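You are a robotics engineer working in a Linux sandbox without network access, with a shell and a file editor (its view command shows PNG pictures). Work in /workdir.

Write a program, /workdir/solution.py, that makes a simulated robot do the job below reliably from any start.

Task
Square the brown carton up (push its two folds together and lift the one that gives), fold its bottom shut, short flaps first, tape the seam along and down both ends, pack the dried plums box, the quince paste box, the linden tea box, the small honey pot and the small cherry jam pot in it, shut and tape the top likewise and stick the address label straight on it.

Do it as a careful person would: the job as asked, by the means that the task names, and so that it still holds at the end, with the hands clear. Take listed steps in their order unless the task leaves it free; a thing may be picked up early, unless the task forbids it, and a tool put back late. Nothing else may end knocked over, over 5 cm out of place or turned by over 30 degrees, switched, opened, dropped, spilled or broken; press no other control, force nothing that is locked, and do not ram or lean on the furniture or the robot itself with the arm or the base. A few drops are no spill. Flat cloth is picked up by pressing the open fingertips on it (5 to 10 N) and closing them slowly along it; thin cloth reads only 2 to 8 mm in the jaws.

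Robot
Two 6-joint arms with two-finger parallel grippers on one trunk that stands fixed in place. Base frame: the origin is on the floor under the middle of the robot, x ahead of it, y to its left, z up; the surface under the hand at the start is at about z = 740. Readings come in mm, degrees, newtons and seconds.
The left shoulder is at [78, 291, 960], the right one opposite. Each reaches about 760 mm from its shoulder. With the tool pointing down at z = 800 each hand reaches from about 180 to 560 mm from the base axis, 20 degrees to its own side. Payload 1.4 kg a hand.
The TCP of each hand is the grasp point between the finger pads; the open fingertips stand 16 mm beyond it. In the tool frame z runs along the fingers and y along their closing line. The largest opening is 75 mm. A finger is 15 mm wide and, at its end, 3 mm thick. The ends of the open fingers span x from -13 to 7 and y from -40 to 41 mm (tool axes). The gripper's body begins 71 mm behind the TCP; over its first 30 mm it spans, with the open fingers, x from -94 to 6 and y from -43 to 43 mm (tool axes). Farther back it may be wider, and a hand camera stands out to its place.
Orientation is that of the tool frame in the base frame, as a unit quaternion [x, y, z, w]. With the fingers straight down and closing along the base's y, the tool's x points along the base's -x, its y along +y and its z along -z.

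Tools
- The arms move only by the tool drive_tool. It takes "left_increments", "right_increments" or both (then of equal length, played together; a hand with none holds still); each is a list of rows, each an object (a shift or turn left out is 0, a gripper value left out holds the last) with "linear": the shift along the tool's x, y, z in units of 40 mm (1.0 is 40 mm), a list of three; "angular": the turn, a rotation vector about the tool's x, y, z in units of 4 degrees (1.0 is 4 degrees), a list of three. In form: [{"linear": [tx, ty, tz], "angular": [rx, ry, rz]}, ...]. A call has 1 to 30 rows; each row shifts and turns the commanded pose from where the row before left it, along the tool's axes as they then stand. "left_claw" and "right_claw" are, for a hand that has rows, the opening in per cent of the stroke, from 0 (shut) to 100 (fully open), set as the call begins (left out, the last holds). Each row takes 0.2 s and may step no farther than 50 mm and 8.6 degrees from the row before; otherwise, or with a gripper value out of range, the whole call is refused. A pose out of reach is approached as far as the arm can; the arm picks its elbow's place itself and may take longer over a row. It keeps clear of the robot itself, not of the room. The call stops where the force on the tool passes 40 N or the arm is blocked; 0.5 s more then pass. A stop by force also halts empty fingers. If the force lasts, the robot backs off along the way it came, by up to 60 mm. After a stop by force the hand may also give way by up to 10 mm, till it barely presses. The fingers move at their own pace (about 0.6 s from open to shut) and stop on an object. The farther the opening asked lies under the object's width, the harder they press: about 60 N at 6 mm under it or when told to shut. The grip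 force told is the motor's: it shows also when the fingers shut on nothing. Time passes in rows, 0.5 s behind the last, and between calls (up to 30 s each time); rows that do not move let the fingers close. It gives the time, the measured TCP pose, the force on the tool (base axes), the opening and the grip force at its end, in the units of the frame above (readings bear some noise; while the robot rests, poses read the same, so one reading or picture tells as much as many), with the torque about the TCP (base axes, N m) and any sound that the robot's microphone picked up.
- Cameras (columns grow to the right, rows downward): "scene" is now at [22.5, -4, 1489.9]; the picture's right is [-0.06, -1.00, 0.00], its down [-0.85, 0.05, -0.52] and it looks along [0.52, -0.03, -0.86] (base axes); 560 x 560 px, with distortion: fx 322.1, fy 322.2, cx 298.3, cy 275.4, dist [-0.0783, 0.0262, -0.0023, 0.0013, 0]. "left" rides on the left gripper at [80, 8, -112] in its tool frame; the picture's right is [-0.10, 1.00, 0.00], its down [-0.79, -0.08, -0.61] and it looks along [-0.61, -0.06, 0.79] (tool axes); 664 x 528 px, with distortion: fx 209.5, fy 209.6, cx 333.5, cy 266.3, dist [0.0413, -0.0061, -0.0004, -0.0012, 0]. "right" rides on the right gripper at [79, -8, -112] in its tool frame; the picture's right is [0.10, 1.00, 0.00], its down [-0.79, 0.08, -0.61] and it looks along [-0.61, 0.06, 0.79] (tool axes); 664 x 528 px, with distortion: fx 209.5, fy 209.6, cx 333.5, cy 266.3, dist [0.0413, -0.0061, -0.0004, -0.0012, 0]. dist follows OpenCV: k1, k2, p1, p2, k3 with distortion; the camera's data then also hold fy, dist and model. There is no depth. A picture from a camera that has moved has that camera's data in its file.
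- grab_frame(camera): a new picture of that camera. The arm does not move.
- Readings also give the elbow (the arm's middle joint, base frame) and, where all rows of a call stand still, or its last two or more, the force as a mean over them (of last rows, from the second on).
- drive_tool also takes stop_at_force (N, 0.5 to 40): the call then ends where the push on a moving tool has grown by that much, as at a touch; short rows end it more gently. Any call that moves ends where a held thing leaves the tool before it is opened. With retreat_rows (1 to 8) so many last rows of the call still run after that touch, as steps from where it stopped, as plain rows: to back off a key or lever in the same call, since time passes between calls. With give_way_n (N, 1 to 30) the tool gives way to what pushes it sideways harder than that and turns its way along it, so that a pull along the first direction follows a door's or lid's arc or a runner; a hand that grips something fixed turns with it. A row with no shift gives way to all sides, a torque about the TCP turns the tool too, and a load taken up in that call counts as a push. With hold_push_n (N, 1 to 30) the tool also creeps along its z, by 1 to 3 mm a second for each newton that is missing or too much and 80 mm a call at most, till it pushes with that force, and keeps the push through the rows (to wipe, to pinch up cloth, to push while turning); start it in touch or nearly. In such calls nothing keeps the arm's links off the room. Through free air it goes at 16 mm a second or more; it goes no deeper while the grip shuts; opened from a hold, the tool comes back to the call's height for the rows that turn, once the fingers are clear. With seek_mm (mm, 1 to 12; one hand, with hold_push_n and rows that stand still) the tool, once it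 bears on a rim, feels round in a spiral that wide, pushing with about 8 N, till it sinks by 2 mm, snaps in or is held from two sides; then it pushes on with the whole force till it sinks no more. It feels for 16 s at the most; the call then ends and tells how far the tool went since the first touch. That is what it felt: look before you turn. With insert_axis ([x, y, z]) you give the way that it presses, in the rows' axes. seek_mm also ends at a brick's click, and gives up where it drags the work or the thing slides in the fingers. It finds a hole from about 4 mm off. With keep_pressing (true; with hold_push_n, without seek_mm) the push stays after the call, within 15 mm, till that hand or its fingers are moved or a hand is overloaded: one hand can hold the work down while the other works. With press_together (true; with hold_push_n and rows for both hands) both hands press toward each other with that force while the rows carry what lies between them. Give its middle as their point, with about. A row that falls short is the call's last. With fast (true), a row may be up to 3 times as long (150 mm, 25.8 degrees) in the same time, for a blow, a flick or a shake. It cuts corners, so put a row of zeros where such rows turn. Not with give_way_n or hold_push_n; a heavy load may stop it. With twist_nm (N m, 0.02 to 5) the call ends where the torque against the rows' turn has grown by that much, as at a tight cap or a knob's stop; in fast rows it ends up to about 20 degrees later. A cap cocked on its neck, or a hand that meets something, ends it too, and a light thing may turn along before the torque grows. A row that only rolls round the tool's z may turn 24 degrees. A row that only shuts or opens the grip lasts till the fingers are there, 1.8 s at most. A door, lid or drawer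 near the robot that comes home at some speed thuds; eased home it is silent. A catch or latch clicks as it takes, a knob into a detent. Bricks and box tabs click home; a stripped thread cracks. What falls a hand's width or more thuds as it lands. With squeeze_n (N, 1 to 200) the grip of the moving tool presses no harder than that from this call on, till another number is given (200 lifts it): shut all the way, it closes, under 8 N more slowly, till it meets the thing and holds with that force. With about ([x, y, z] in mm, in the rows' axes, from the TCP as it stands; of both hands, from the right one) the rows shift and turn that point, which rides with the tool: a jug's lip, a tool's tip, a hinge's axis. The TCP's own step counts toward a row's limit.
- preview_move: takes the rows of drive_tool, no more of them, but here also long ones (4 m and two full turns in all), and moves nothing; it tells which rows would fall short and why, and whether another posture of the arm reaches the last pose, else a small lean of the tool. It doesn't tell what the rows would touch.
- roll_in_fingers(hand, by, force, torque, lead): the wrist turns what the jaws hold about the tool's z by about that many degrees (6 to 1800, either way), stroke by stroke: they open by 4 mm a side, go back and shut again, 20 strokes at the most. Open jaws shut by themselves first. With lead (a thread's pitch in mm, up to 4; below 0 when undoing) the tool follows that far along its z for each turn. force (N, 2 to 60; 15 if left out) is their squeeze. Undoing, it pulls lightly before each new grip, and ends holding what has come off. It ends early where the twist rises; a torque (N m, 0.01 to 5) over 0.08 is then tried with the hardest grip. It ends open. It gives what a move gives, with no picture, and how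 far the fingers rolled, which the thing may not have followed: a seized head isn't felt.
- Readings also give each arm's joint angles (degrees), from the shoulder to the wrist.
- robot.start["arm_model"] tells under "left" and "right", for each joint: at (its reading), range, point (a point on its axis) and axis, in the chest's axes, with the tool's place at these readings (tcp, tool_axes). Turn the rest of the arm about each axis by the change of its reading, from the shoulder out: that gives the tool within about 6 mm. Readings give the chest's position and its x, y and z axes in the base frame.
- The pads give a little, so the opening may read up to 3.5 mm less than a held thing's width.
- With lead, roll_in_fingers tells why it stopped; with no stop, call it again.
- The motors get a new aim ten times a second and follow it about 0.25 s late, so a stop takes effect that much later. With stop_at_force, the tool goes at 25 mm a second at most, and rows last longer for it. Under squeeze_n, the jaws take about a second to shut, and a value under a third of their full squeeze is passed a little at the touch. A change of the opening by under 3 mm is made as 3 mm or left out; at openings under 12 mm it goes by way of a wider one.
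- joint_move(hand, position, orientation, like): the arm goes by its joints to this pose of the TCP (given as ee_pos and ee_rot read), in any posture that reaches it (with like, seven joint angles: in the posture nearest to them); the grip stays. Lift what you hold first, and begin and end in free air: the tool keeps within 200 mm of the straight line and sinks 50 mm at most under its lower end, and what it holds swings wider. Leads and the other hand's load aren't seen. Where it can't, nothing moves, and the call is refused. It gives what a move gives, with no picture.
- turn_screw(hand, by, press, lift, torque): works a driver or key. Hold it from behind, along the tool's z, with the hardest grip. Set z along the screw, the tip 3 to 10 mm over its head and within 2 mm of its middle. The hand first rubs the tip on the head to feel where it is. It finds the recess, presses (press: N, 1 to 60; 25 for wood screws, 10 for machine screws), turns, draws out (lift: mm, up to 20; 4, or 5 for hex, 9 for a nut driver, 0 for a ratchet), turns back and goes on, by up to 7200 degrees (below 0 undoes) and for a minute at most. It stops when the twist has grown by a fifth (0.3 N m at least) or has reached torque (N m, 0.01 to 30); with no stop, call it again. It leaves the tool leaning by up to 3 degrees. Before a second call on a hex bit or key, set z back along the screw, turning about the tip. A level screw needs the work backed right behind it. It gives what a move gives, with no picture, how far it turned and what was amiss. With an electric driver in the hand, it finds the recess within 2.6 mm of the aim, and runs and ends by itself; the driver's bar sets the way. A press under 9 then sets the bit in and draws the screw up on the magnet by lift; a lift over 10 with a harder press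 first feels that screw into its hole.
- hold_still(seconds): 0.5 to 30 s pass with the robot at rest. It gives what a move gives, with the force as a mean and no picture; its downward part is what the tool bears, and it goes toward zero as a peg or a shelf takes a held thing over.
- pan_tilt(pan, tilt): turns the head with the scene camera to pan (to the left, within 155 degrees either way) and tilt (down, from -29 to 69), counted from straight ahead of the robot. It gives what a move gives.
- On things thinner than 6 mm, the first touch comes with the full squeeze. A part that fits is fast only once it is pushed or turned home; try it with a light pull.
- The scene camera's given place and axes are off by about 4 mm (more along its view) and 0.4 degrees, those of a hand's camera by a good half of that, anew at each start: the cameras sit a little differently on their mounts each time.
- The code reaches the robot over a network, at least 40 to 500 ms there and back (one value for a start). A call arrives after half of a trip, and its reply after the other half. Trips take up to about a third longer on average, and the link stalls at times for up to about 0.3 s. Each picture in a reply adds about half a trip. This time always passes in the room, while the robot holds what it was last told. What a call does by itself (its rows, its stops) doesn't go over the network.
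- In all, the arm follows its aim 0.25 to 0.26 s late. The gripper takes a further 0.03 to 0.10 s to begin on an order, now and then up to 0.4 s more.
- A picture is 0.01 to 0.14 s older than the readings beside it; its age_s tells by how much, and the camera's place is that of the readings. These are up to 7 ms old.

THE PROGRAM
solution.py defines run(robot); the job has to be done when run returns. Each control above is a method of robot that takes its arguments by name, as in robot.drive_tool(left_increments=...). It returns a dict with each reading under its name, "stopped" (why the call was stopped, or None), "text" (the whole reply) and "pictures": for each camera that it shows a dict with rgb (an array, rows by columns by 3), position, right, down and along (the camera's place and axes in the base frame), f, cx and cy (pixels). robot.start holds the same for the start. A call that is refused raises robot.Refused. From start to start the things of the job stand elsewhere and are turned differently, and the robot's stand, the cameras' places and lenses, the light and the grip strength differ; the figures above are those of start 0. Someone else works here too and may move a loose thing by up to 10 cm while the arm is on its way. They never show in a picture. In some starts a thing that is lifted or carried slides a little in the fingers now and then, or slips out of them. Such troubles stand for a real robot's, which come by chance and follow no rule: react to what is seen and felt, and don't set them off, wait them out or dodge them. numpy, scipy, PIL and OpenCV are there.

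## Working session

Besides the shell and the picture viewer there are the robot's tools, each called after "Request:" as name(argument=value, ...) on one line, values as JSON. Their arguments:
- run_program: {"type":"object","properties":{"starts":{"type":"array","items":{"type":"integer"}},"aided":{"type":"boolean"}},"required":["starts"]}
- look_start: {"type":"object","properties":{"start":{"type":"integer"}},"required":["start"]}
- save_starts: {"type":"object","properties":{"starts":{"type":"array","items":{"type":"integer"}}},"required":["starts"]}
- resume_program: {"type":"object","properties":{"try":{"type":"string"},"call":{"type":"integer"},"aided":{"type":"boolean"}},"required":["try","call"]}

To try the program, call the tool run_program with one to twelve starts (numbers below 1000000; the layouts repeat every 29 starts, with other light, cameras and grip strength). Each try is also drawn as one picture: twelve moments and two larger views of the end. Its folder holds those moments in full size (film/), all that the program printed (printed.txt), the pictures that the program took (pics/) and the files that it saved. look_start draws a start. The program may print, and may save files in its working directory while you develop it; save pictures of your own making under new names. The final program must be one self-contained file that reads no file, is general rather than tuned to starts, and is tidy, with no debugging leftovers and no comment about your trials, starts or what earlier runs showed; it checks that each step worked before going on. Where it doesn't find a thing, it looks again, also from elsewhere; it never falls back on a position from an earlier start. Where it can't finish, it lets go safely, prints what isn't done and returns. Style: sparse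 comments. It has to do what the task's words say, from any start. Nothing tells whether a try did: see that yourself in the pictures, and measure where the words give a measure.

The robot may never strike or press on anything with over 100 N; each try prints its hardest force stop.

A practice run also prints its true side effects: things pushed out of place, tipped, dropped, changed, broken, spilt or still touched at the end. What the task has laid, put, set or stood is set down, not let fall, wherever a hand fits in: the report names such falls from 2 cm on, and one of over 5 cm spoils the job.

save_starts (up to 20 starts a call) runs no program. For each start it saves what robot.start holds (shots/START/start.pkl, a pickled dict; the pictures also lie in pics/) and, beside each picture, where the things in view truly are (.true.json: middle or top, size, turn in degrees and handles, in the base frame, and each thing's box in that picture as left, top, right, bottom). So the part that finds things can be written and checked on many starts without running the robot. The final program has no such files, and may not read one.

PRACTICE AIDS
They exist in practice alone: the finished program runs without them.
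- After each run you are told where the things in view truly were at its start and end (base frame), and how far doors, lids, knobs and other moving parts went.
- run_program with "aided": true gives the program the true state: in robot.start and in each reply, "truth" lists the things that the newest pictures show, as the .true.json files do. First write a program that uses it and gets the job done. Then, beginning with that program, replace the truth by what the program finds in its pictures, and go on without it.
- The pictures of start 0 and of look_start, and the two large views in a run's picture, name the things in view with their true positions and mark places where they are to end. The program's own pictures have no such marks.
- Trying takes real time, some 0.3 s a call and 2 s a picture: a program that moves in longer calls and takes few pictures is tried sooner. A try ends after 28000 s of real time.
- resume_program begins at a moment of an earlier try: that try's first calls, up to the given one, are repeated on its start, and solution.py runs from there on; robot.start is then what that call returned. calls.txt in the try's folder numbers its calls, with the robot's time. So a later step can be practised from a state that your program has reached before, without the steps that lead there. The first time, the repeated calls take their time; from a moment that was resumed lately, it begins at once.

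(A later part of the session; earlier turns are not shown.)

```bash
cd /workdir; wc -l src/*.py; cat solution.py; cat src/a_core.py src/b_motion.py
```

```text
   376 src/a_core.py
   209 src/b_motion.py
    58 src/c_carton.py
   224 src/d_view.py
   340 src/e_eyes.py
   151 src/f_plan.py
   277 src/g_hands.py
   272 src/h_folding.py
   253 src/i_taping.py
   287 src/j_job.py
  2447 total
import sys; sys.path[:0]=['/workdir/src','/workdir/dev']
from harness import *
def run(robot): main(robot,most=3,until=('pack the dried'))
import itertools
import re
from contextlib import contextmanager, suppress
from functools import lru_cache, partial

import cv2
import numpy as np
from scipy import ndimage
from scipy.spatial.transform import Rotation, Slerp

TABLE = 740.0
X, Y, Z = np.eye(3)
SIDES = ('left', 'right')
SIGN = {'left': 1, 'right': -1}
JOINTS = [0, 1, 3, 4, 5, 6]
STIFFNESS = np.array([80., 80, 80, 10, 10, 10])          # N m per radian
UPPER_ARM, FOREARM, HAND_LINK, ELBOW_KINK = 264., 252.2, 74., 13.76
WRIST = np.array([-44., 0, -166.3])                      # where the last two joint axes meet, in the tool frame
DEADBAND = np.array([.22, .9, .72, .7, .8, .58])         # degrees that friction holds a joint back
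MOST_BIAS = np.array([2., 2.5, 2.5, 7, 7, 6])
MOST_LEAD = 11                                           # degrees; beyond it a resting arm counts as blocked
LINK_BALLS, NO_LOAD = 17, np.zeros((0, 4))


class Trouble(Exception):
    pass


class NoRoom(Trouble):
    pass


class FellShort(Trouble):
    pass


# ---------------------------------------------------------------- geometry

def unit(v):
    return np.asarray(v, float) / np.linalg.norm(v)


def turn(axis, degrees):
    x, y, z = unit(axis)
    cross, angle = np.array([[0, -z, y], [z, 0, -x], [-y, x, 0]]), np.radians(degrees)[..., None, None]
    return np.eye(3) + np.sin(angle) * cross + (1 - np.cos(angle)) * (cross @ cross)


def frame(place=(0, 0, 0), axes=np.eye(3)):
    pose = np.zeros((*np.broadcast_shapes(np.shape(place)[:-1], axes.shape[:-2]), 4, 4))
    pose[..., :3, :3], pose[..., :3, 3], pose[..., 3, 3] = axes, place, 1
    return pose


def xyz(x, y, z):
    return np.stack(np.broadcast_arrays(x, y, z), -1).astype(float)


def ways(*choices):
    """All combinations, as one array for each list of choices."""
    return np.array(list(itertools.product(*choices)), float).T


def apply(pose, points):
    return np.asarray(points, float) @ pose[:3, :3].T + pose[:3, 3]


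def inverse(pose):
    return frame(-pose[:3, :3].T @ pose[:3, 3], pose[:3, :3].T)


def nudge(pose, step):
    """The pose shifted by step[:3] mm and turned in place by step[3:] degrees, in base axes."""
    return frame(pose[:3, 3] + step[:3], cv2.Rodrigues(np.radians(step[3:]))[0] @ pose[:3, :3])


def gap(a, b):
    """The step that nudges pose a to pose b."""
    spin = Rotation.from_matrix(b[:3, :3] @ a[:3, :3].T).as_rotvec(degrees=True)
    return np.r_[b[:3, 3] - a[:3, 3], spin]


def pointing(along, closing):
    """Tool axes with the fingers along one direction, closing along another."""
    z = unit(along)
    y = unit(closing - z * (z @ closing))
    return np.c_[np.cross(y, z), y, z]


def line(a, b, mm=10., degrees=None):
    step = gap(a, b)
    count = max(1, np.linalg.norm(step[:3]) / mm, np.linalg.norm(step[3:]) / (degrees or min(7, mm / 3)))
    return [nudge(a, step * t) for t in np.linspace(0, 1, int(np.ceil(count)) + 1)[1:]]


def route(poses, mm=10., degrees=None):
    return [p for a, b in zip(poses, poses[1:]) for p in line(a, b, mm, degrees)]


def wrap(degrees, period=360.):
    return (degrees + period / 2) % period - period / 2


def heading(v):
    return np.degrees(np.arctan2(v[1], v[0]))


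def level(degrees):
    return xyz(np.cos(np.radians(degrees)), np.sin(np.radians(degrees)), 0)


def stand(x, y, yaw, z=TABLE):
    return frame(xyz(x, y, z), turn(Z, yaw))


def spot(pose):
    return np.array([*pose[:2, 3], heading(pose[:3, 0])])


def grid(*axes):
    return np.stack(np.meshgrid(*axes, indexing='ij'), -1).astype(float).squeeze()


DOWN = pointing(-Z, Y)
TIP = np.array([-1., 0, 15])


def tip_at(place, axes, point=TIP):
    return frame(place, axes) @ frame(-np.asarray(point, float))


def back(pose, mm):
    return pose @ frame(np.multiply.outer(mm, -Z))


def lifted(pose, mm):
    return frame(np.multiply.outer(mm, Z)) @ pose


def wrench(poses, points, forces, torques=0.):
    """Forces at points as forces and torques (N mm) at the tool's poses."""
    return np.concatenate(np.broadcast_arrays(forces, np.cross(points - poses[..., :3, 3], forces) + torques), -1)


# ---------------------------------------------------------------- arms

class Arm:
    """One arm. Poses and joint angles are true ones unless they are called read or sent."""
    press = 0      # while planning: how hard it is going to press down

    def __init__(self, start, side):
        model = start['arm_model'][side]
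        chest = frame(start['chest position'], Rotation.from_matrix(np.array(start['chest axes']).T).as_matrix())
        self.side = side
        self.zero = np.array(model['at'])[JOINTS]
        self.stops = np.array(model['range'])[JOINTS] + [.5, -.5]
        self.limits = self.stops + [1.5, -1.5]
        self.stops[2, 0], self.limits[2, 0] = 17, 22
        self.points = apply(chest, np.array(model['point'])[JOINTS])
        self.axes = np.array([unit(chest[:3, :3] @ a) for a in np.array(model['axis'])[JOINTS]])
        self.tool = chest @ frame(model['tcp'], Rotation.from_matrix(np.array(model['tool_axes']).T).as_matrix())
        self.offset, self.base = np.zeros(6), np.eye(4)      # the calibration
        self.hold(None)
        self.read(start)
        self.asked = self.width
        self.lens = inverse(self.read_pose) @ camera_pose(start['pictures'][side])
        self.reset()

    def hold(self, thing, grasp=np.eye(4)):
        """Notes what the hand holds; grasp is the tool's pose in the thing's frame."""
        self.thing, self.grasp, self.weight, self.middle, self.load = thing, grasp, 0., np.zeros(3), NO_LOAD
        if thing:
            self.weight, self.middle, self.load = thing.weight, apply(inverse(grasp), thing.middle), filling(moved(inverse(grasp), thing.body))

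    @contextmanager
    def as_if(self, thing=None, grasp=None, **state):
        saved = dict(vars(self))
        if thing:
            self.hold(thing, grasp)
        vars(self).update(state)
        try:
            yield
        finally:
            vars(self).update(saved)

    def read(self, reply):
        self.read_pose = frame(reply[self.side + '_ee_pos'], Rotation.from_quat(reply[self.side + '_ee_rot']).as_matrix())
        self.read_q = np.array(reply[self.side + '_joint angles'])[JOINTS]
        self.width = reply[self.side + '_gripper_width']

    def reset(self, sent=None):
        self.sent, self.sent_q = self.read_pose if sent is None else sent, self.read_q
        self.aim, self.rub, self.lead, self.bias = self.q, np.zeros(6), np.zeros(6), np.zeros(6)
        self.anchored = False

    @property
    def q(self):
        return self.read_q + self.slack(self.read_q)

    @property
    def pose(self):
        return self.forward(self.q) @ inverse(self.nominal(self.read_q)) @ self.read_pose

    @property
    def goal(self):
        return self.forward(self.aim)

    def links(self, q):
        """Tool pose, joint places and joint axes for one or many sets of joint angles."""
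        angles = np.radians(np.asarray(q) - self.zero)
        pose = np.broadcast_to(self.base, (*angles.shape[:-1], 4, 4)).copy()
        axes, place, points, directions = pose[..., :3, :3], pose[..., :3, 3], [], []
        for point, axis, angle in zip(self.points, self.axes, np.moveaxis(angles, -1, 0)):
            points.append(axes @ point + place)
            directions.append(axes @ axis)
            cross, angle = np.cross(np.eye(3), axis), angle[..., None, None]
            axes[:] = axes @ (np.eye(3) + np.sin(angle) * cross + (1 - np.cos(angle)) * (cross @ cross))
            place[:] = points[-1] - axes @ point
        return pose @ self.tool, np.stack(points, -2), np.stack(directions, -2)

    def forward(self, q):
        return self.links(q)[0]

    def nominal(self, q):
        return inverse(self.base) @ self.forward(q)

    def slack(self, q):
        """How far the joints truly stand from their readings: their offsets, and the play and flex under the hand's weight."""
        pose, points, directions = self.links(q)
        middle = pose[..., None, :3, 3] + pose[..., None, :3, :3] @ [-35, 0, -120]
        torque = (np.cross(middle - points, -Z * .012) * directions).sum(-1)
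        return self.offset + .18 * np.tanh(5 * torque) + 1.5 * torque / STIFFNESS

    def balls(self, q):
        """The room that hand, load and arm take, for each row of joint angles."""
        poses, points, directions = self.links(np.reshape(q, (-1, 6)))
        hand = np.vstack([hand_balls(self.width), self.load])
        centres = hand[:, :3] @ poses[:, :3, :3].transpose(0, 2, 1) + poses[:, None, :3, 3]
        wrist = poses[:, :3, 3] + poses[:, :3, :3] @ WRIST
        shoulder, elbow, knuckle = points[:, 1], points[:, 2], points[:, 3]
        side = directions[:, 1] * np.sign(np.cross(Z, wrist - points[:, 0])[:, None] @ directions[:, 1, :, None])[:, 0]
        kink = elbow + (knuckle - elbow) * .056 + np.cross(knuckle - elbow, side) * .231
        motor = np.cross(wrist - knuckle, side) / HAND_LINK * 60
        bones = ((shoulder - Z * 40, elbow, 7), (kink, knuckle, 7), (knuckle + motor * .35, wrist + motor, 3))
        centres = np.concatenate([*[np.linspace(a, b, n, axis=1) for a, b, n in bones], centres], 1)
        radii = np.r_[np.repeat([42., 38, 35], [7, 7, 3]), hand[:, 3]]
        return np.concatenate([centres, np.broadcast_to(radii[:, None], (len(poses), len(radii), 1))], -1)

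    def joints(self, poses):
        """Joint angles for many poses, and how many degrees each pose is from the nearest limit."""
        poses = inverse(self.base) @ np.asarray(poses)
        axes = poses[..., :3, :3]
        wrist = poses[..., :3, 3] + axes @ WRIST - self.points[0] * [1, 1, 0]
        pan = np.arctan2(wrist[..., 1], wrist[..., 0])
        out = np.stack([np.cos(pan), np.sin(pan), 0 * pan], -1)
        side = np.cross(Z, out)
        along = axes[..., 2]
        dip = np.arctan2(-along[..., 2], (along * out).sum(-1))
        reach = np.hypot(wrist[..., 0], wrist[..., 1]) - 20 - HAND_LINK * np.cos(dip)
        rise = wrist[..., 2] - self.points[1, 2] + HAND_LINK * np.sin(dip)
        span = np.hypot(reach, rise)
        bend = np.arccos(np.clip((span ** 2 - UPPER_ARM ** 2 - FOREARM ** 2) / (2 * UPPER_ARM * FOREARM), -1, 1))
        shoulder = np.arctan2(reach, rise) - np.arctan2(FOREARM * np.sin(bend), UPPER_ARM + FOREARM * np.cos(bend))
        below = -out * np.sin(dip)[..., None] - Z * np.cos(dip)[..., None]
        roll = np.arctan2(-(below * axes[..., 1]).sum(-1), (below * axes[..., 0]).sum(-1))
        sway = np.arcsin(np.clip((along * side).sum(-1), -1, 1))
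        mirror = -SIGN[self.side]
        q = np.degrees(np.stack([pan * mirror, shoulder, bend, dip - shoulder - bend, -sway * mirror, roll * mirror], -1))
        q = wrap(q + [0, 0, ELBOW_KINK, 90 - ELBOW_KINK, 90, 0])
        read = q - self.offset
        room = np.minimum((read - self.limits[:, 0]) * [1, 1, .4, 1, 1, 1], self.limits[:, 1] - read).min(-1)      # a stretched arm is unsteady
        return q, room - np.maximum(span - UPPER_ARM - FOREARM, 0) / 3

    def solve(self, poses):
        """Joint angles for a pose or a path, or None where any of it is out of reach."""
        q, room = self.joints(poses)
        return q if room.min() > -2.5 else None

    def give(self, q, force, point=(0, 0, 0)):
        """How far the command has to lead the joints to exert a force (and a torque, in N mm) at a point of the tool."""
        pose, points, directions = self.links(q)
        force, torque = force[..., None, :3], force[..., None, 3:] if force.shape[-1] == 6 else 0
        levers = pose[..., None, :3, 3] + pose[..., None, :3, :3] @ point - points
        return np.degrees(((np.cross(levers, force) + torque) * directions).sum(-1) / 1000 / STIFFNESS)

    def correct(self, point=None, normal=None, gain=.7):
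        """Adds the joints' error to the command, except for what a surface that the point bears on accounts for."""
        error = self.aim - self.q
        if normal is not None:
            give = self.give(self.q, normal, point)
            error = error - give * (give * STIFFNESS @ error) / (give * STIFFNESS @ give)
        self.bias = np.clip(self.bias + gain * error, -MOST_BIAS, MOST_BIAS)

    def rows(self, path, leads):
        """The commanded poses for each step of a joint path; the command runs ahead of each joint by its friction."""
        rows = []
        for q, lead in zip(path, leads):
            self.rub = np.clip(self.rub + (q - self.aim) / .15, -1, 1)
            self.aim, self.lead = q, lead
            if self.weight:
                lead = lead + self.give(q, Z * self.weight, self.middle)
            self.sent_q = np.clip(q - self.slack(q) + lead + self.bias + self.rub * (DEADBAND + .15 * np.abs(lead)), *self.stops.T)
            rows.append(line(self.sent, self.nominal(self.sent_q), 48, 8.4))
            self.sent = rows[-1][-1]
        return rows


def increment(a, b):
    step = gap(a, b).reshape(2, 3) @ a[:3, :3]
    return {'linear': (step[0] / 40).tolist(), 'angular': (step[1] / 4).tolist()} if a is not b else {}


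def camera_pose(picture):
    axes = np.c_[picture['right'], picture['down'], picture['along']]
    return frame(picture['position'], Rotation.from_matrix(axes).as_matrix())


# ---------------------------------------------------------------- room taken by the arms

def chain(a, b, radius, count):
    return np.c_[np.linspace(a, b, count), np.broadcast_to(radius, count)]


@lru_cache(maxsize=64)
def hand_balls(width):
    """The hand as balls (x, y, z, radius) in the tool frame."""
    parts = [chain([-44, 0, -105], [-44, 0, -185], 32, 4),
             chain([0, 0, -125], [70, 0, -122], 10, 5), chain([83, 0, -118], [83, 0, -118], 24, 1)]
    for y in (-30, -10, 10, 30):
        parts.append(chain([-7, y, -78], [-81, y, -78], 15, 5))
    parts += [chain([x, -38, -69], [x, 38, -69], 5, 5) for x in (2, -90)]
    for z, back, thick in ((13, -9, 3), (4, -14, 6), (-7, -23, 9), (-20, -35, 12), (-36, -57, 17), (-54, -94, 23)):
        r = thick / 2
        for side in (-1, 1):
            y = side * (width / 2 + r)
            parts.append(chain([6 - r, y, z], [back + r, y, z], r, 3 + (z < -30) + (z < -50)))
    return np.vstack(parts)


def box_distance(balls, pose, half):
    reach = np.abs((balls[..., :3] - pose[:3, 3]) @ pose[:3, :3]) - half
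    return np.linalg.norm(np.maximum(reach, 0), axis=-1) + np.minimum(reach.max(-1), 0) - balls[..., 3]


def ball_distance(a, b):
    p, q = a[..., :3], b[..., :3]
    squares = p @ np.swapaxes(-2 * q, -1, -2)
    squares += (p ** 2).sum(-1)[..., None]
    squares += (q ** 2).sum(-1)[..., None, :] + 1e-3
    between = np.sqrt(squares, out=squares)
    between -= b[..., None, :, 3]
    return (between.min(-1) - a[..., 3]).min(-1)


def block(pose, size):
    return pose, np.asarray(size, float) / 2


def cuboid(low, high):
    return block(frame(np.add(low, high) / 2), np.subtract(high, low))


def moved(pose, blocks):
    return [(pose @ place, half) for place, half in blocks]


def filling(blocks):
    balls = []
    for pose, half in blocks:
        radius = half.min()
        centres = ways(*[np.linspace(radius - h, h - radius, int(np.ceil(1.3 * (h / radius - 1.2))) + 1) for h in half]).T
        balls.append(np.c_[apply(pose, centres), np.full(len(centres), radius + 2)])
    return np.vstack(balls)


BODY = [block(frame([31, 0, 872]), [208, 830, 40]), block(frame([-37, 0, 1200]), [90, 90, 700])]
from a_core import *


# ---------------------------------------------------------------- moving

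class Mover:
    """Both arms, and the blocks that free moves keep clear of."""

    def __init__(self, robot):
        self.robot, self.reply = robot, robot.start
        self.arms = {side: Arm(robot.start, side) for side in SIDES}
        self.left, self.right = self.arms['left'], self.arms['right']
        self.blocks = {'table': [block(frame([650, 0, TABLE - 50]), [800, 2000, 100])]}
        self.dice, self.sounds = np.random.default_rng(0), []

    def take(self, reply):
        self.reply = reply
        self.sounds += [sound for sound in ('rip', 'snap') for row in reply['text'].split('\n') if row.startswith('heard') and sound in row]
        for arm in self.arms.values():
            arm.read(reply)
        return reply

    def wait(self, seconds):
        self.take(self.robot.hold_still(seconds=seconds))

    def other(self, arm):
        return self.right if arm is self.left else self.left

    def self_room(self, arm, q):
        """The robot keeps clear of itself by its readings."""
        balls = arm.balls(q - arm.offset)
        balls[..., :3] = apply(inverse(arm.base), balls[..., :3])
        body = np.min([box_distance(balls[:, 10:], *b).min(-1) for b in BODY], 0)
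        return np.minimum(body - 31, ball_distance(balls[:, LINK_BALLS:], balls[:, :5]) - 15)

    def distance(self, balls, ignore=()):
        return np.min([box_distance(balls, *b).min(-1) for name, blocks in self.blocks.items() if name not in ignore for b in blocks], 0)

    def room(self, arm, q, margin=18):
        """For each row of joint angles, the clearance in mm beyond the margins."""
        balls, other = arm.balls(q), self.other(arm)
        return np.min([self.self_room(arm, q), ball_distance(balls, other.balls(other.aim)) - 35, self.distance(balls) - margin], 0)

    def drive(self, paths, leads=None, rest=2, preview=False, regardless=False, **options):
        """Plays joint paths, one for each arm that moves. With preview, it moves nothing and returns False if the robot objects."""
        length = max(map(len, paths.values())) + rest
        plan = {arm: np.array([padded(paths.get(arm, [arm.aim]), length), padded((leads or {}).get(arm, [arm.lead]), length)]) for arm in self.arms.values()}
        saved = {arm: dict(vars(arm)) for arm in paths}
        rows, steps = {arm: [arm.sent] for arm in paths}, {arm: arm.rows(*plan[arm]) for arm in paths}
        for i, arm in itertools.product(range(length), paths):
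            rows[arm] += padded(steps[arm][i], max(len(s[i]) for s in steps.values()))
        count = len(rows[arm]) - 1
        for i, part in enumerate(np.array_split(np.arange(count), -(-count // 30))):
            call = {arm.side + '_increments': [increment(*rows[arm][k:k + 2]) for k in part] for arm in paths}
            if preview and not i and 'fall short' in self.robot.preview_move(**call)['text']:
                for arm in paths:
                    vars(arm).update(saved[arm])
                return False
            reply = self.take(self.robot.drive_tool(**call, **options))
            if reply['stopped'] or 'out of reach' in reply['text']:
                for arm in plan:
                    arm.reset(None if reply['stopped'] else reached(arm, rows[arm][part[0]:part[-1] + 2], reply['text']) if arm in paths else arm.sent)
                return self.resume(plan, reply['stopped'] or 'an arm fell short of its path', regardless)
        return True

    def resume(self, plan, reason, regardless):
        """Goes on after a harmless stop. A command that leads the arm by much may count as blocked or out of reach; it then presses less."""
        done = sum(np.abs(path - arm.q).sum(1) for arm, (path, _) in plan.items()).argmin()
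        most = max(np.abs(lead[done:]).max() for _, lead in plan.values())
        pressing = 'blocked' in reason and most > 7 or 'fell short' in reason and most > 2.5
        if not (pressing or regardless and 'left the tool' in reason):
            raise (FellShort if 'fell short' in reason else Trouble)(reason)
        return self.drive({arm: path[done:] for arm, (path, _) in plan.items()},
                          {arm: lead[done:] * (.75 if pressing else 1) for arm, (_, lead) in plan.items()}, regardless=regardless)

    def anchor(self, arm, q=None):
        """Makes the robot's commanded pose known again, here or close by; for a hand in free air."""
        if q is not None:
            arm.rows([np.clip(q, *(arm.limits + arm.offset[:, None] + [8, -4]).T)], [np.zeros(6)])
        arm.sent = arm.nominal(arm.sent_q)
        spin = Rotation.from_matrix(arm.sent[:3, :3]).as_quat()
        self.take(self.robot.joint_move(hand=arm.side, position=arm.sent[:3, 3].tolist(), orientation=spin.tolist()))
        arm.anchored = True

    def push(self, *moves, most=MOST_LEAD, **options):
        """Each move is (arm, poses) or (arm, poses, forces that the tool is to exert along them)."""
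        paths, leads = {}, {}
        for arm, poses, *forces in moves:
            paths[arm] = arm.solve(poses)
            if paths[arm] is None:
                raise Trouble('the %s hand cannot reach along its path' % arm.side)
            lead = arm.give(paths[arm], np.asarray(forces[0] if forces else np.zeros(3), float))
            leads[arm] = lead * most / np.abs(lead).max(1, keepdims=True, initial=most)
        return self.drive(paths, leads, **options)

    def slide(self, arm, *poses, mm=12, **options):
        return self.push((arm, route([arm.goal, *poses], mm)), **options)

    def roomier(self, arm, pose, highest=60):
        """The nearest pose, from this one back or up, that leaves room for the errors of a free move."""
        behind, above = ways(range(0, 61, 12), range(0, highest + 1, 12))
        poses = lifted(back(pose, behind), above)
        q, reach = arm.joints(poses)
        room = np.minimum(self.room(arm, q), 0) + np.minimum(reach - 6, 0) - 999 * ((reach < 2) | (np.abs(q - q[0]).max(1) > highest / 6 + 20))
        return poses[(room - (behind + above) / 20).argmax()]

    def travel(self, arm, goal, pace=6):
        """A free move around the known blocks, to joint angles."""
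        start = self.roomier(arm, arm.goal, 200)
        if not np.allclose(start, arm.goal):
            with suppress(FellShort):
                self.drive({arm: arm.joints(line(arm.goal, start, 12))[0]}, {arm: [np.zeros(6)]})
        ends = np.minimum(self.room(arm, [arm.aim, goal]), 0)

        def free(a, b):
            path = joint_line(a, b, 2.5)
            near = np.linalg.norm(arm.forward(path)[:, None, :3, 3] - arm.forward([arm.aim, goal])[:, :3, 3], axis=-1)
            return (self.room(arm, path) >= np.minimum(ends - 3 + near / 8, 0).min(-1)).all()

        for stops in itertools.islice(self.detours(arm, goal, free), 16):
            arm.bias = np.zeros(6)
            path = np.vstack([joint_line(a, b, pace) for a, b in zip(stops, stops[1:])])
            if self.drive({arm: path}, {arm: [np.zeros(6)]}, preview=True):
                return arm.anchored or self.anchor(arm)
            if not arm.anchored:
                self.anchor(arm, arm.joints(start)[0])
                return self.travel(arm, goal, pace)
        raise Trouble('no free way for the %s hand' % arm.side)

    def come(self, arm, pose):
        """To a pose in free air, exactly."""
        near = self.roomier(arm, pose)
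        if arm.solve([pose, near]) is None:
            raise Trouble('the %s hand cannot reach a pose' % arm.side)
        self.travel(arm, arm.solve(near))
        self.settle(arm, 3)
        if not np.allclose(near, pose):
            self.slide(arm, pose)
        self.settle(arm, times=2)

    def detours(self, arm, goal, free):
        """Free ways, as lists of postures, the shorter first. Those that swing a load upward come last."""
        def length(stops):
            return np.linalg.norm(np.diff(stops, axis=0) * [1.5, 1.5, 1, .7, .5, .3], axis=1).sum()

        def usable(vias):
            vias = np.clip(vias, *(arm.limits + arm.offset[:, None] + [3, -3]).T)
            return [via for some in np.array_split(vias, len(vias) // 50 + 1) for via in some[self.room(arm, some) > 0]]

        def leg(a, b):
            if (*a, *b) not in known:
                known[(*a, *b)] = free(a, b)
            return known[(*a, *b)]

        start, known = arm.aim, {}
        if free(start, goal):
            yield [start, goal]
        spread = self.dice.normal(size=(500, 6)) * [14, 18, 20, 22, 15, 20] * self.dice.uniform(.3, 2, (500, 1))
        behind, above = ways((0, 50), (40, 80, 130))
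        outs, ins = [usable(arm.joints(lifted(back(arm.forward(end), behind), above))[0]) for end in (start, goal)]
        every = outs + ins + usable(start + (goal - start) * self.dice.uniform(size=(500, 1)) + spread + [0, -10, -8, 0, 0, 0])
        for steepest in (-.3, .2, 1) if arm.thing else (1,):
            vias = sorted((via for via in every if arm.forward(via)[2, 2] <= steepest), key=lambda via: length([start, via, goal]))
            routes = sorted([[start, via, goal] for via in vias] + [[start, a, b, goal] for a in outs for b in ins], key=length)
            yield from (stops for stops in routes if all(map(leg, stops, stops[1:])))
            pairs = itertools.product([via for via in vias if leg(start, via)][:20], [via for via in vias if leg(via, goal)][:20])
            yield from ([start, a, b, goal] for a, b in pairs if leg(a, b))

    def grip(self, arm, mm, **options):
        self.take(self.robot.drive_tool(**{arm.side + '_increments': [{}], arm.side + '_claw': mm / .75}, **options))
        for each in self.arms.values() if self.reply['stopped'] else ():
            each.reset()
        arm.anchored &= 'out of reach' not in self.reply['text']
        arm.asked, before = mm, mm
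        for _ in range(6):
            if abs(arm.width - before) < .4:
                break
            before = arm.width
            self.wait(.5)
        return arm.width

    def settle(self, arm, mm=1.5, times=4):
        """Takes out what friction and sag have left of the error, in free air."""
        least, most = arm.bias - MOST_BIAS / 2, arm.bias + MOST_BIAS / 2
        for _ in range(times):
            error = arm.aim - arm.q
            if np.linalg.norm(gap(arm.pose, arm.goal) * [1, 1, 1, 1.5, 1.5, 1.5]) < mm:
                return
            off = np.abs(error) > .12
            turned = off & (arm.rub * error < 0)
            arm.bias = np.clip(arm.bias + error * (off & ~turned) * .9, least, most)
            arm.rub = np.where(off, np.sign(error), arm.rub)
            self.drive({arm: [arm.aim]}, rest=1)


def reached(arm, poses, text):
    """The commanded pose after a call that has ended at a row that fell short."""
    for side, row, mm in sorted(re.findall(r'(\w+) hand out of reach.*?row (\d+).*?short by ([\d.]+) mm', text), key=lambda found: found[0] != arm.side):
        a, b = poses[int(row) - 1:int(row) + 1]
        return nudge(b, gap(b, a) * min(1, float(mm) / (np.linalg.norm(gap(a, b)[:3]) + 1e-6)) * (side == arm.side))
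    return poses[-1]


def padded(rows, count):
    return list(rows) + [rows[-1]] * (count - len(rows))


def joint_line(a, b, degrees):
    return np.linspace(a, b, int(np.abs((b - a) * [1.3, 1.3, 1, .8, .8, .6]).max() / degrees) + 2)[1:]
```

```bash
cd /workdir; cat src/c_carton.py src/d_view.py
```

```text
from b_motion import *


# ---------------------------------------------------------------- the carton

HALF = np.array([111.7, 76.5, 50.5])      # to the middle of the card; x runs along the seam
FLAP, CARD = 75.5, 3.5
OUTSIDE = HALF + CARD / 2
ON_FLAPS, ON_BOTTOM = TABLE + HALF[2] + FLAP, TABLE + OUTSIDE[2]      # heights of its middle
SHORT_FLAPS, LONG_FLAPS = ((1, 0), (-1, 0)), ((0, 1), (0, -1))
FLAPS = SHORT_FLAPS + LONG_FLAPS
FOOT = [cuboid([-OUTSIDE[0], -OUTSIDE[1], 0], [OUTSIDE[0], OUTSIDE[1], 100])]


def flat_carton():
    """Seen with the long wall of its lower layer on the left; x runs from its bottom flaps to its top flaps."""
    blocks = []
    for a, b, wall in (([-35, 1.75], [185, 1.75], 50.7), ([-185, 11], [35, 11], 50.7), ([35, 11], [185, 5.5], 47.2), ([-185, 7], [-35, 1.75], 47.2)):
        a, b = np.r_[0, a], np.r_[0, b]
        middle, width = frame((a + b) / 2, np.c_[X, unit(b - a), np.cross(X, unit(b - a))]), np.linalg.norm(b - a)
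        blocks.append(block(middle, [2 * wall, width, CARD]))
        blocks += [block(middle @ frame(X * end * (wall + FLAP / 2)), [FLAP, width - 6, CARD]) for end in (-1, 1)]
    return blocks


FLAT, FLAT_FOOT = flat_carton(), [cuboid([-126, -185, 0], [126, 185, 8])]
LOWER_WALL = frame([0, 75, 0])      # in the frame of the flat carton


def tube(base, angle):
    """The carton lying on a long wall, whose middle is at base, and opened by this angle."""
    rise = turn(X, -angle) @ -Y * 2 * HALF[1]
    a, b = np.array([[0, HALF[0], CARD / 2], [0, -HALF[0], CARD / 2]])
    corners = [a, b, b + rise, a + rise]
    return [block(base @ frame((p + q) / 2, np.c_[X, unit(q - p), np.cross(X, unit(q - p))]), [2 * (HALF[2] + FLAP), np.linalg.norm(q - p), CARD])
            for p, q in zip(corners, corners[1:] + corners[:1])]


def flap_frame(box, flap, angle):
    """At an upper flap's hinge: x along it, y out of the flap's outer face, z toward its free edge."""
    out = np.array([*flap, 0.])
    return box @ frame(out * HALF + Z * (HALF[2] - CARD * abs(flap[0])), np.c_[np.cross(out, Z), out, Z] @ turn(X, angle))


def panels(box, angles):
    """The walls, down to the table, and then the upper flaps as blocks."""
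    walls, flaps = [], []
    for flap in FLAPS:
        width, hinge = 2 * HALF[abs(flap[0])], flap_frame(box, flap, 0)
        depth = hinge[2, 3] - TABLE
        walls.append(block(hinge @ frame([0, 0, -depth / 2]), [width + CARD, CARD, depth]))
        flaps.append(block(flap_frame(box, flap, angles[flap]) @ frame([0, 0, FLAP / 2]), [width - 7, CARD, FLAP]))
    return walls + flaps


def solid(box, above=0.):
    """The standing carton as one block, up to so far above its walls."""
    return moved(box, [cuboid([-OUTSIDE[0], -OUTSIDE[1], TABLE - box[2, 3]], OUTSIDE + Z * above)])
from c_carton import *


# ---------------------------------------------------------------- pictures

# hue, its spread, weakest and strongest colouring, darkest and lightest
TINTS = {'card': (-24, 24, .24, 1, -2.2, 1), 'red': (3, 16, .65, 9, -2.5, 1), 'orange': (-38, 14, .55, 9, -2, 1),
         'yellow': (-62, 20, .48, 9, -2, 1), 'purple': (50, 22, .42, 9, -2.2, .1), 'green': (-122, 32, .17, 9, -2, .1),
         'white': (30, 55, .09, .3, .12, 9), 'paper': (38, 35, .11, .3, -.7, 9), 'slate': (78, 30, .17, .7, -2.6, -.45),
         'table': (0, 999, -1, .1, -1.15, .5)}


class View:
    """A picture with its camera's true pose. Colours are log ratios to the table's green: red/green, blue/green, green."""

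    def __init__(self, picture, pose, balls=(), green=None):
        self.pose, self.tints = pose, {}
        self.focal, self.middle = np.array([picture['f'], picture['fy']]), np.array([picture['cx'], picture['cy']])
        self.dist = np.array(picture['dist'], float)
        self.rgb = cv2.GaussianBlur(np.asarray(picture['rgb'], np.float32), (0, 0), .6) + 6
        self.clear = np.ones(self.rgb.shape[:2], np.float32)
        self.hide(balls)
        red, mid, blue = np.log(self.rgb).transpose(2, 0, 1)
        colour = np.dstack([red - mid, blue - mid, mid])
        spots = grid(np.arange(380, 700, 8), np.arange(-500, 500, 8), TABLE)
        seen = self.at(colour, spots)[self.at(self.clear, spots, 0) > .9]
        seen = seen[(seen[:, 0] < 0) & (seen[:, 1] < 0) & (seen[:, :2].sum(1) < -.16) & (seen[:, 2] > 3.9)]
        self.green = np.median(seen, 0) if green is None or len(seen) > 600 else green
        self.colour = (colour - self.green).astype(np.float32)

    def hide(self, balls):
        ring = np.radians(np.arange(0, 360, 30))
        for *centre, radius in balls:
            ray = centre - self.pose[:3, 3]
            if ray @ self.pose[:3, 2] > radius + np.linalg.norm(ray) * .35:
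                across = pointing(ray, self.pose[:3, 1] + .1)[:, :2] * (radius + 3 + np.linalg.norm(ray) / 60)
                self.fill(self.clear, centre + np.c_[np.cos(ring), np.sin(ring)] @ across.T, 0)

    def fill(self, layer, points, value=1):
        corners = np.clip(self.project(points), -3000, 3000) * 16
        cv2.fillConvexPoly(layer, cv2.convexHull(corners.astype(np.int32)), value, shift=4)

    def project(self, points, pose=None):
        pose = self.pose if pose is None else pose
        v = (np.asarray(points, float) - pose[:3, 3]) @ pose[:3, :3]
        x, y = np.moveaxis(v[..., :2] / np.maximum(v[..., 2:], 1e-3), -1, 0)
        k1, k2, p1, p2, k3 = self.dist
        r = np.minimum(x * x + y * y, 5)
        bent = np.stack([x * k + 2 * p1 * x * y + p2 * (r + 2 * x * x), y * k + 2 * p2 * x * y + p1 * (r + 2 * y * y)], -1)
        return bent * self.focal + self.middle

    def read(self, layer, pixels, outside=np.nan):
        flat = np.clip(pixels, -9, 9999).astype(np.float32).reshape(-1, 2)
        rows = np.pad(flat, ((0, 1024 - len(flat) % 1024), (0, 0))).reshape(-1, 1024, 2)
        values = cv2.remap(layer, rows, None, cv2.INTER_LINEAR, borderValue=(outside,) * 4)
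        return values.reshape(-1, *layer.shape[2:])[:len(flat)].reshape(*pixels.shape[:-1], *layer.shape[2:])

    def at(self, layer, points, outside=np.nan):
        return self.read(layer, self.project(points), outside)

    def ground(self, pixels, height=TABLE):
        lens = np.array([[self.focal[0], 0, self.middle[0]], [0, self.focal[1], self.middle[1]], [0, 0, 1]])
        flat = cv2.undistortPoints(np.reshape(pixels, (-1, 1, 2)).astype(float), lens, self.dist)[:, 0]
        rays = np.c_[flat, np.ones(len(flat))] @ self.pose[:3, :3].T
        return self.pose[:3, 3] + rays * ((height - self.pose[2, 3]) / np.minimum(rays[:, 2], -1e-3))[:, None]

    def tint(self, name):
        """For each pixel, from 0 to 1, whether it has this colour."""
        if name == 'any':
            return 1 - self.tint('table')
        if name not in self.tints:
            hue, spread, weakest, strongest, darkest, lightest = TINTS[name]
            red, blue, light = self.colour.transpose(2, 0, 1)
            strength, off = np.hypot(red, blue), np.abs(wrap(np.degrees(np.arctan2(blue, red)) - hue))
            tests = (spread - off) / 8, (strength - weakest) / .06, (strongest - strength) / .06, (light - darkest) / .2, (lightest - light) / .2
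            self.tints[name] = np.clip(np.min(tests, 0) + .5, 0, 1).astype(np.float32)
        return self.tints[name]

    def cover(self, blocks):
        layer = np.zeros_like(self.clear)
        for pose, half in blocks:
            self.fill(layer, apply(pose, HULL * half))
        return layer


HULL = grid(*[[-1, 0, 1]] * 3).reshape(-1, 3)


# ---------------------------------------------------------------- fitting blocks to pictures

def struck(blocks, eye, targets, depth):
    """Whether the rays from the eye toward the targets meet a block within so many times their length."""
    hit = np.zeros(len(targets), bool)
    for pose, half in blocks:
        axes = np.linalg.inv(pose[:3, :3]).T
        start, rays = (eye - pose[:3, 3]) @ axes, (targets - eye) @ axes + 1e-9
        ends = np.array([-half - start, half - start])[:, None] / rays
        enter, leave = ends.min(0).max(1), ends.max(0).min(1)
        hit |= (enter < leave) & (enter < depth) & (leave > 0)
    return hit


def outline(blocks, eye, step):
    """Points on the blocks' visible contours: place, direction, outward normal, block, and whether only background lies beyond."""
    rows = []
    for index, (pose, half) in enumerate(blocks):
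        seen = np.linalg.solve(pose[:3, :3], eye - pose[:3, 3])
        for k, a, b in itertools.product(np.flatnonzero(half > 4), (-1, 1), (-1, 1)):
            i, j = (k + 1) % 3, (k + 2) % 3
            if (a * seen[i] > half[i]) != (b * seen[j] > half[j]):
                count = max(1, int(2 * half[k] / step))
                corner = a * half[i] * pose[:3, i] + b * half[j] * pose[:3, j]
                normal = unit(np.cross(pose[:3, k], pose[:3, 3] + corner - eye))
                normal *= np.sign(normal @ (a * pose[:3, i] + b * pose[:3, j]))
                places = pose[:3, 3] + corner + np.outer((np.arange(count) + .5) / count * 2 - 1, half[k] * pose[:3, k])
                rows.append(np.c_[places, np.tile([*pose[:3, k], *normal, index], (count, 1))])
    rows = np.vstack(rows)
    rows = rows[~struck(blocks, eye, rows[:, :3] + rows[:, 6:9] * .4, 1.008)]
    places, normals = rows[:, :3], rows[:, 6:9]
    free = ~np.any([struck(blocks, eye, places + normals * out, np.inf) for out in (.4, 4, 8)], 0)
    return places, rows[:, 3:6], normals, rows[:, 9].astype(int), free


def stretched(blocks):
    return np.array([pose * np.r_[half, 1] for pose, half in blocks])


def find_edges(view, blocks, tint, reach, step=8, inner=False):
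    """Looks across the contours for the picture's edges. Returns block, place in it, pixel and normal of each, and the share found."""
    places, along, out, owner, free = outline(blocks, view.pose[:3, 3], step)
    pixels = view.project(places)
    normals = (view.project(places + along) - pixels) @ [[0, 1], [-1, 0]]
    normals /= np.linalg.norm(normals, axis=1, keepdims=True) + 1e-9
    normals *= np.sign(((view.project(places + out) - pixels) * normals).sum(1, keepdims=True))
    shifts = np.arange(-reach - 2.5, reach + 2.6, .5)
    spots = pixels[:, None] + shifts[:, None] * normals[:, None]
    member, rgb = view.read(view.tint(tint), spots, 0), view.read(view.rgb, spots, 0)
    clear = ndimage.minimum_filter1d(view.read(view.clear, spots, 0), 11)[:, 5:-5] > .9
    change = rgb[:, 6:-4] - rgb[:, 4:-6]
    inside, beyond = np.maximum(member[:, :-10], member[:, 2:-8]), member[:, 10:]
    contrast = np.linalg.norm(change, axis=-1)
    rim = (inside > .5) & (beyond < .5)
    hue = np.linalg.norm(change - change.mean(-1, keepdims=True), axis=-1)
    facing = np.array([abs(pose[:3, half.argmin()] @ unit(pose[:3, 3] - view.pose[:3, 3])) > .3 for pose, half in blocks])
    strength = np.where(free[:, None], rim * (hue + contrast * .1) * 4, inner * facing[owner, None] * (inside > .5) * contrast) * clear
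    best = (strength * (1 - .3 * (shifts[5:-5] / reach) ** 2)).argmax(1)
    top = strength[np.arange(len(best)), best]
    weights = np.clip(strength - top[:, None] * .6, 0, None) * (np.abs(np.arange(strength.shape[1]) - best[:, None]) <= 3)
    pixels = pixels + normals * (weights @ shifts[5:-5] / (weights.sum(1) + 1e-9))[:, None]
    visible = clear[:, int(2 * reach)] & ((places - view.pose[:3, 3]) @ view.pose[:3, 2] > 20)
    found = (top > 8) & visible
    local = np.einsum('nij,nj->ni', np.linalg.inv(stretched(blocks))[owner, :3], np.c_[places, np.ones(len(places))])
    return owner[found], local[found], pixels[found], normals[found], (found & free).sum() / ((visible & free).sum() + 3)


def fit(views, model, guess, spread, tint, reaches=(10, 6, 4, 3, 2), cameras=None, worth=40, near=1.5, **options):
    """Adjusts the values from which model makes blocks (and cameras the views' poses). Also gives the share of the outline that matches."""
    guess = np.array(guess, float)
    values, spread = guess.copy(), np.broadcast_to(spread, guess.shape)

    def errors(values):
        poses = stretched(model(values))
        parts = []
        for view, camera, (owner, local, pixels, normals, _) in zip(views, cameras(values) if cameras else [None] * len(views), edges):
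            places = np.einsum('nij,nj->ni', poses[owner, :3, :3], local) + poses[owner, :3, 3]
            parts.append(((view.project(places, camera) - pixels) * normals).sum(1))
        return np.concatenate(parts)

    for reach in reaches:
        edges = [find_edges(view, model(values), tint, reach, **options) for view in views]
        counts = [len(found[0]) for found in edges]
        trust = np.repeat(np.minimum(1, worth / (np.array(counts) + 1)), counts) / max(.7, reach / 4) ** 2
        error = errors(values)
        slopes = np.transpose([errors(values + step) - error for step in np.diag(spread / 100)]) * 100
        change, pull = np.zeros(len(values)), (values - guess) / spread
        for scale in (.6, .35, .25):
            weighted = slopes.T * trust / (1 + ((error + slopes @ change) / max(.7, reach * scale)) ** 2) ** 2
            change = -np.linalg.solve(weighted @ slopes + np.eye(len(values)), weighted @ error + pull)
        values = values + change * spread
        for view, camera in zip(views, cameras(values) if cameras else ()):
            view.pose = camera
    close = np.mean(np.abs(errors(values)) < near) if sum(counts) else 0
    return values, close * np.mean([found[-1] for found in edges])


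def misses(view, blocks, tint):
    """How many points of the contours have no edge in the picture, and how much of the colour near by is unexplained."""
    places, _, out, _, free = outline(blocks, view.pose[:3, 3], 6)
    pixels = view.project(places)
    normals = view.project(places + out) - pixels
    spots = pixels[:, None] + np.arange(-3, 4)[:, None] * (normals / (np.linalg.norm(normals, axis=1, keepdims=True) + 1e-9))[:, None]
    member, light = view.read(view.tint(tint), spots, 0), view.read(view.colour, spots, 0)[..., 2]
    step = np.abs(light[:, 3:-1] - light[:, 1:-3]).max(1)
    edge = member[:, :2].max(1) * np.where(free, 1 - member[:, -1], np.minimum(step / .25, 1))
    cover = view.cover(blocks)
    strays = view.tint(tint) * (cv2.dilate(cover, np.ones((61, 61))) - cover) + view.tint('table') * cover
    return (1 - edge) @ (view.read(view.clear, spots, 0).min(1) > .9) + (strays * view.clear).sum() / 30


def search(view, blocks, tint, middle, spread, step, yaws, beyond=None):
    """The best (match, x, y, yaw) on a grid for blocks on the table: the colour just inside their outline and not just outside."""
    offsets = np.arange(-spread, spread + 1, step)
    shifts, best = grid(offsets, offsets, 0).reshape(-1, 1, 3), (-1, 0, 0, 0)
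    member, other = view.tint(tint), view.tint(beyond) if beyond else 1 - view.tint(tint)
    for yaw in yaws:
        places, _, out, _, free = outline(moved(stand(*middle, yaw), blocks), view.pose[:3, 3], max(6, step))
        inner, outer = (view.project(places[free] + out[free] * side * max(4, step * .8) + shifts) for side in (-1, 1))
        clear = view.read(view.clear, inner, 0) * view.read(view.clear, outer, 0)
        match = (view.read(member, inner, 0) * view.read(other, outer, 0) * clear).sum(1) / (.8 * clear.sum(1) + .2 * free.sum() + 1)
        best = max(best, (match.max(), *(middle + shifts[match.argmax(), 0, :2]), yaw))
    return best


def patches(view, tint, least, height, region=None):
    """Middles of the colour's patches of at least so many square mm, on the plane at that height; the largest first."""
    mask = ((view.tint(tint) * view.clear > .5) * (1 if region is None else region)).astype(np.uint8)
    found = []
    for contour in cv2.findContours(cv2.morphologyEx(mask, cv2.MORPH_CLOSE, np.ones((3, 3))), cv2.RETR_EXTERNAL, cv2.CHAIN_APPROX_NONE)[0]:
        hull = cv2.convexHull(view.ground(contour, height)[:, :2].astype(np.float32))
        moments = cv2.moments(hull)
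        if moments['m00'] > least:
            found.append((moments['m00'], np.array([moments['m10'], moments['m01']]) / moments['m00'], hull[:, 0]))
    return sorted(found, key=lambda patch: -patch[0])
```

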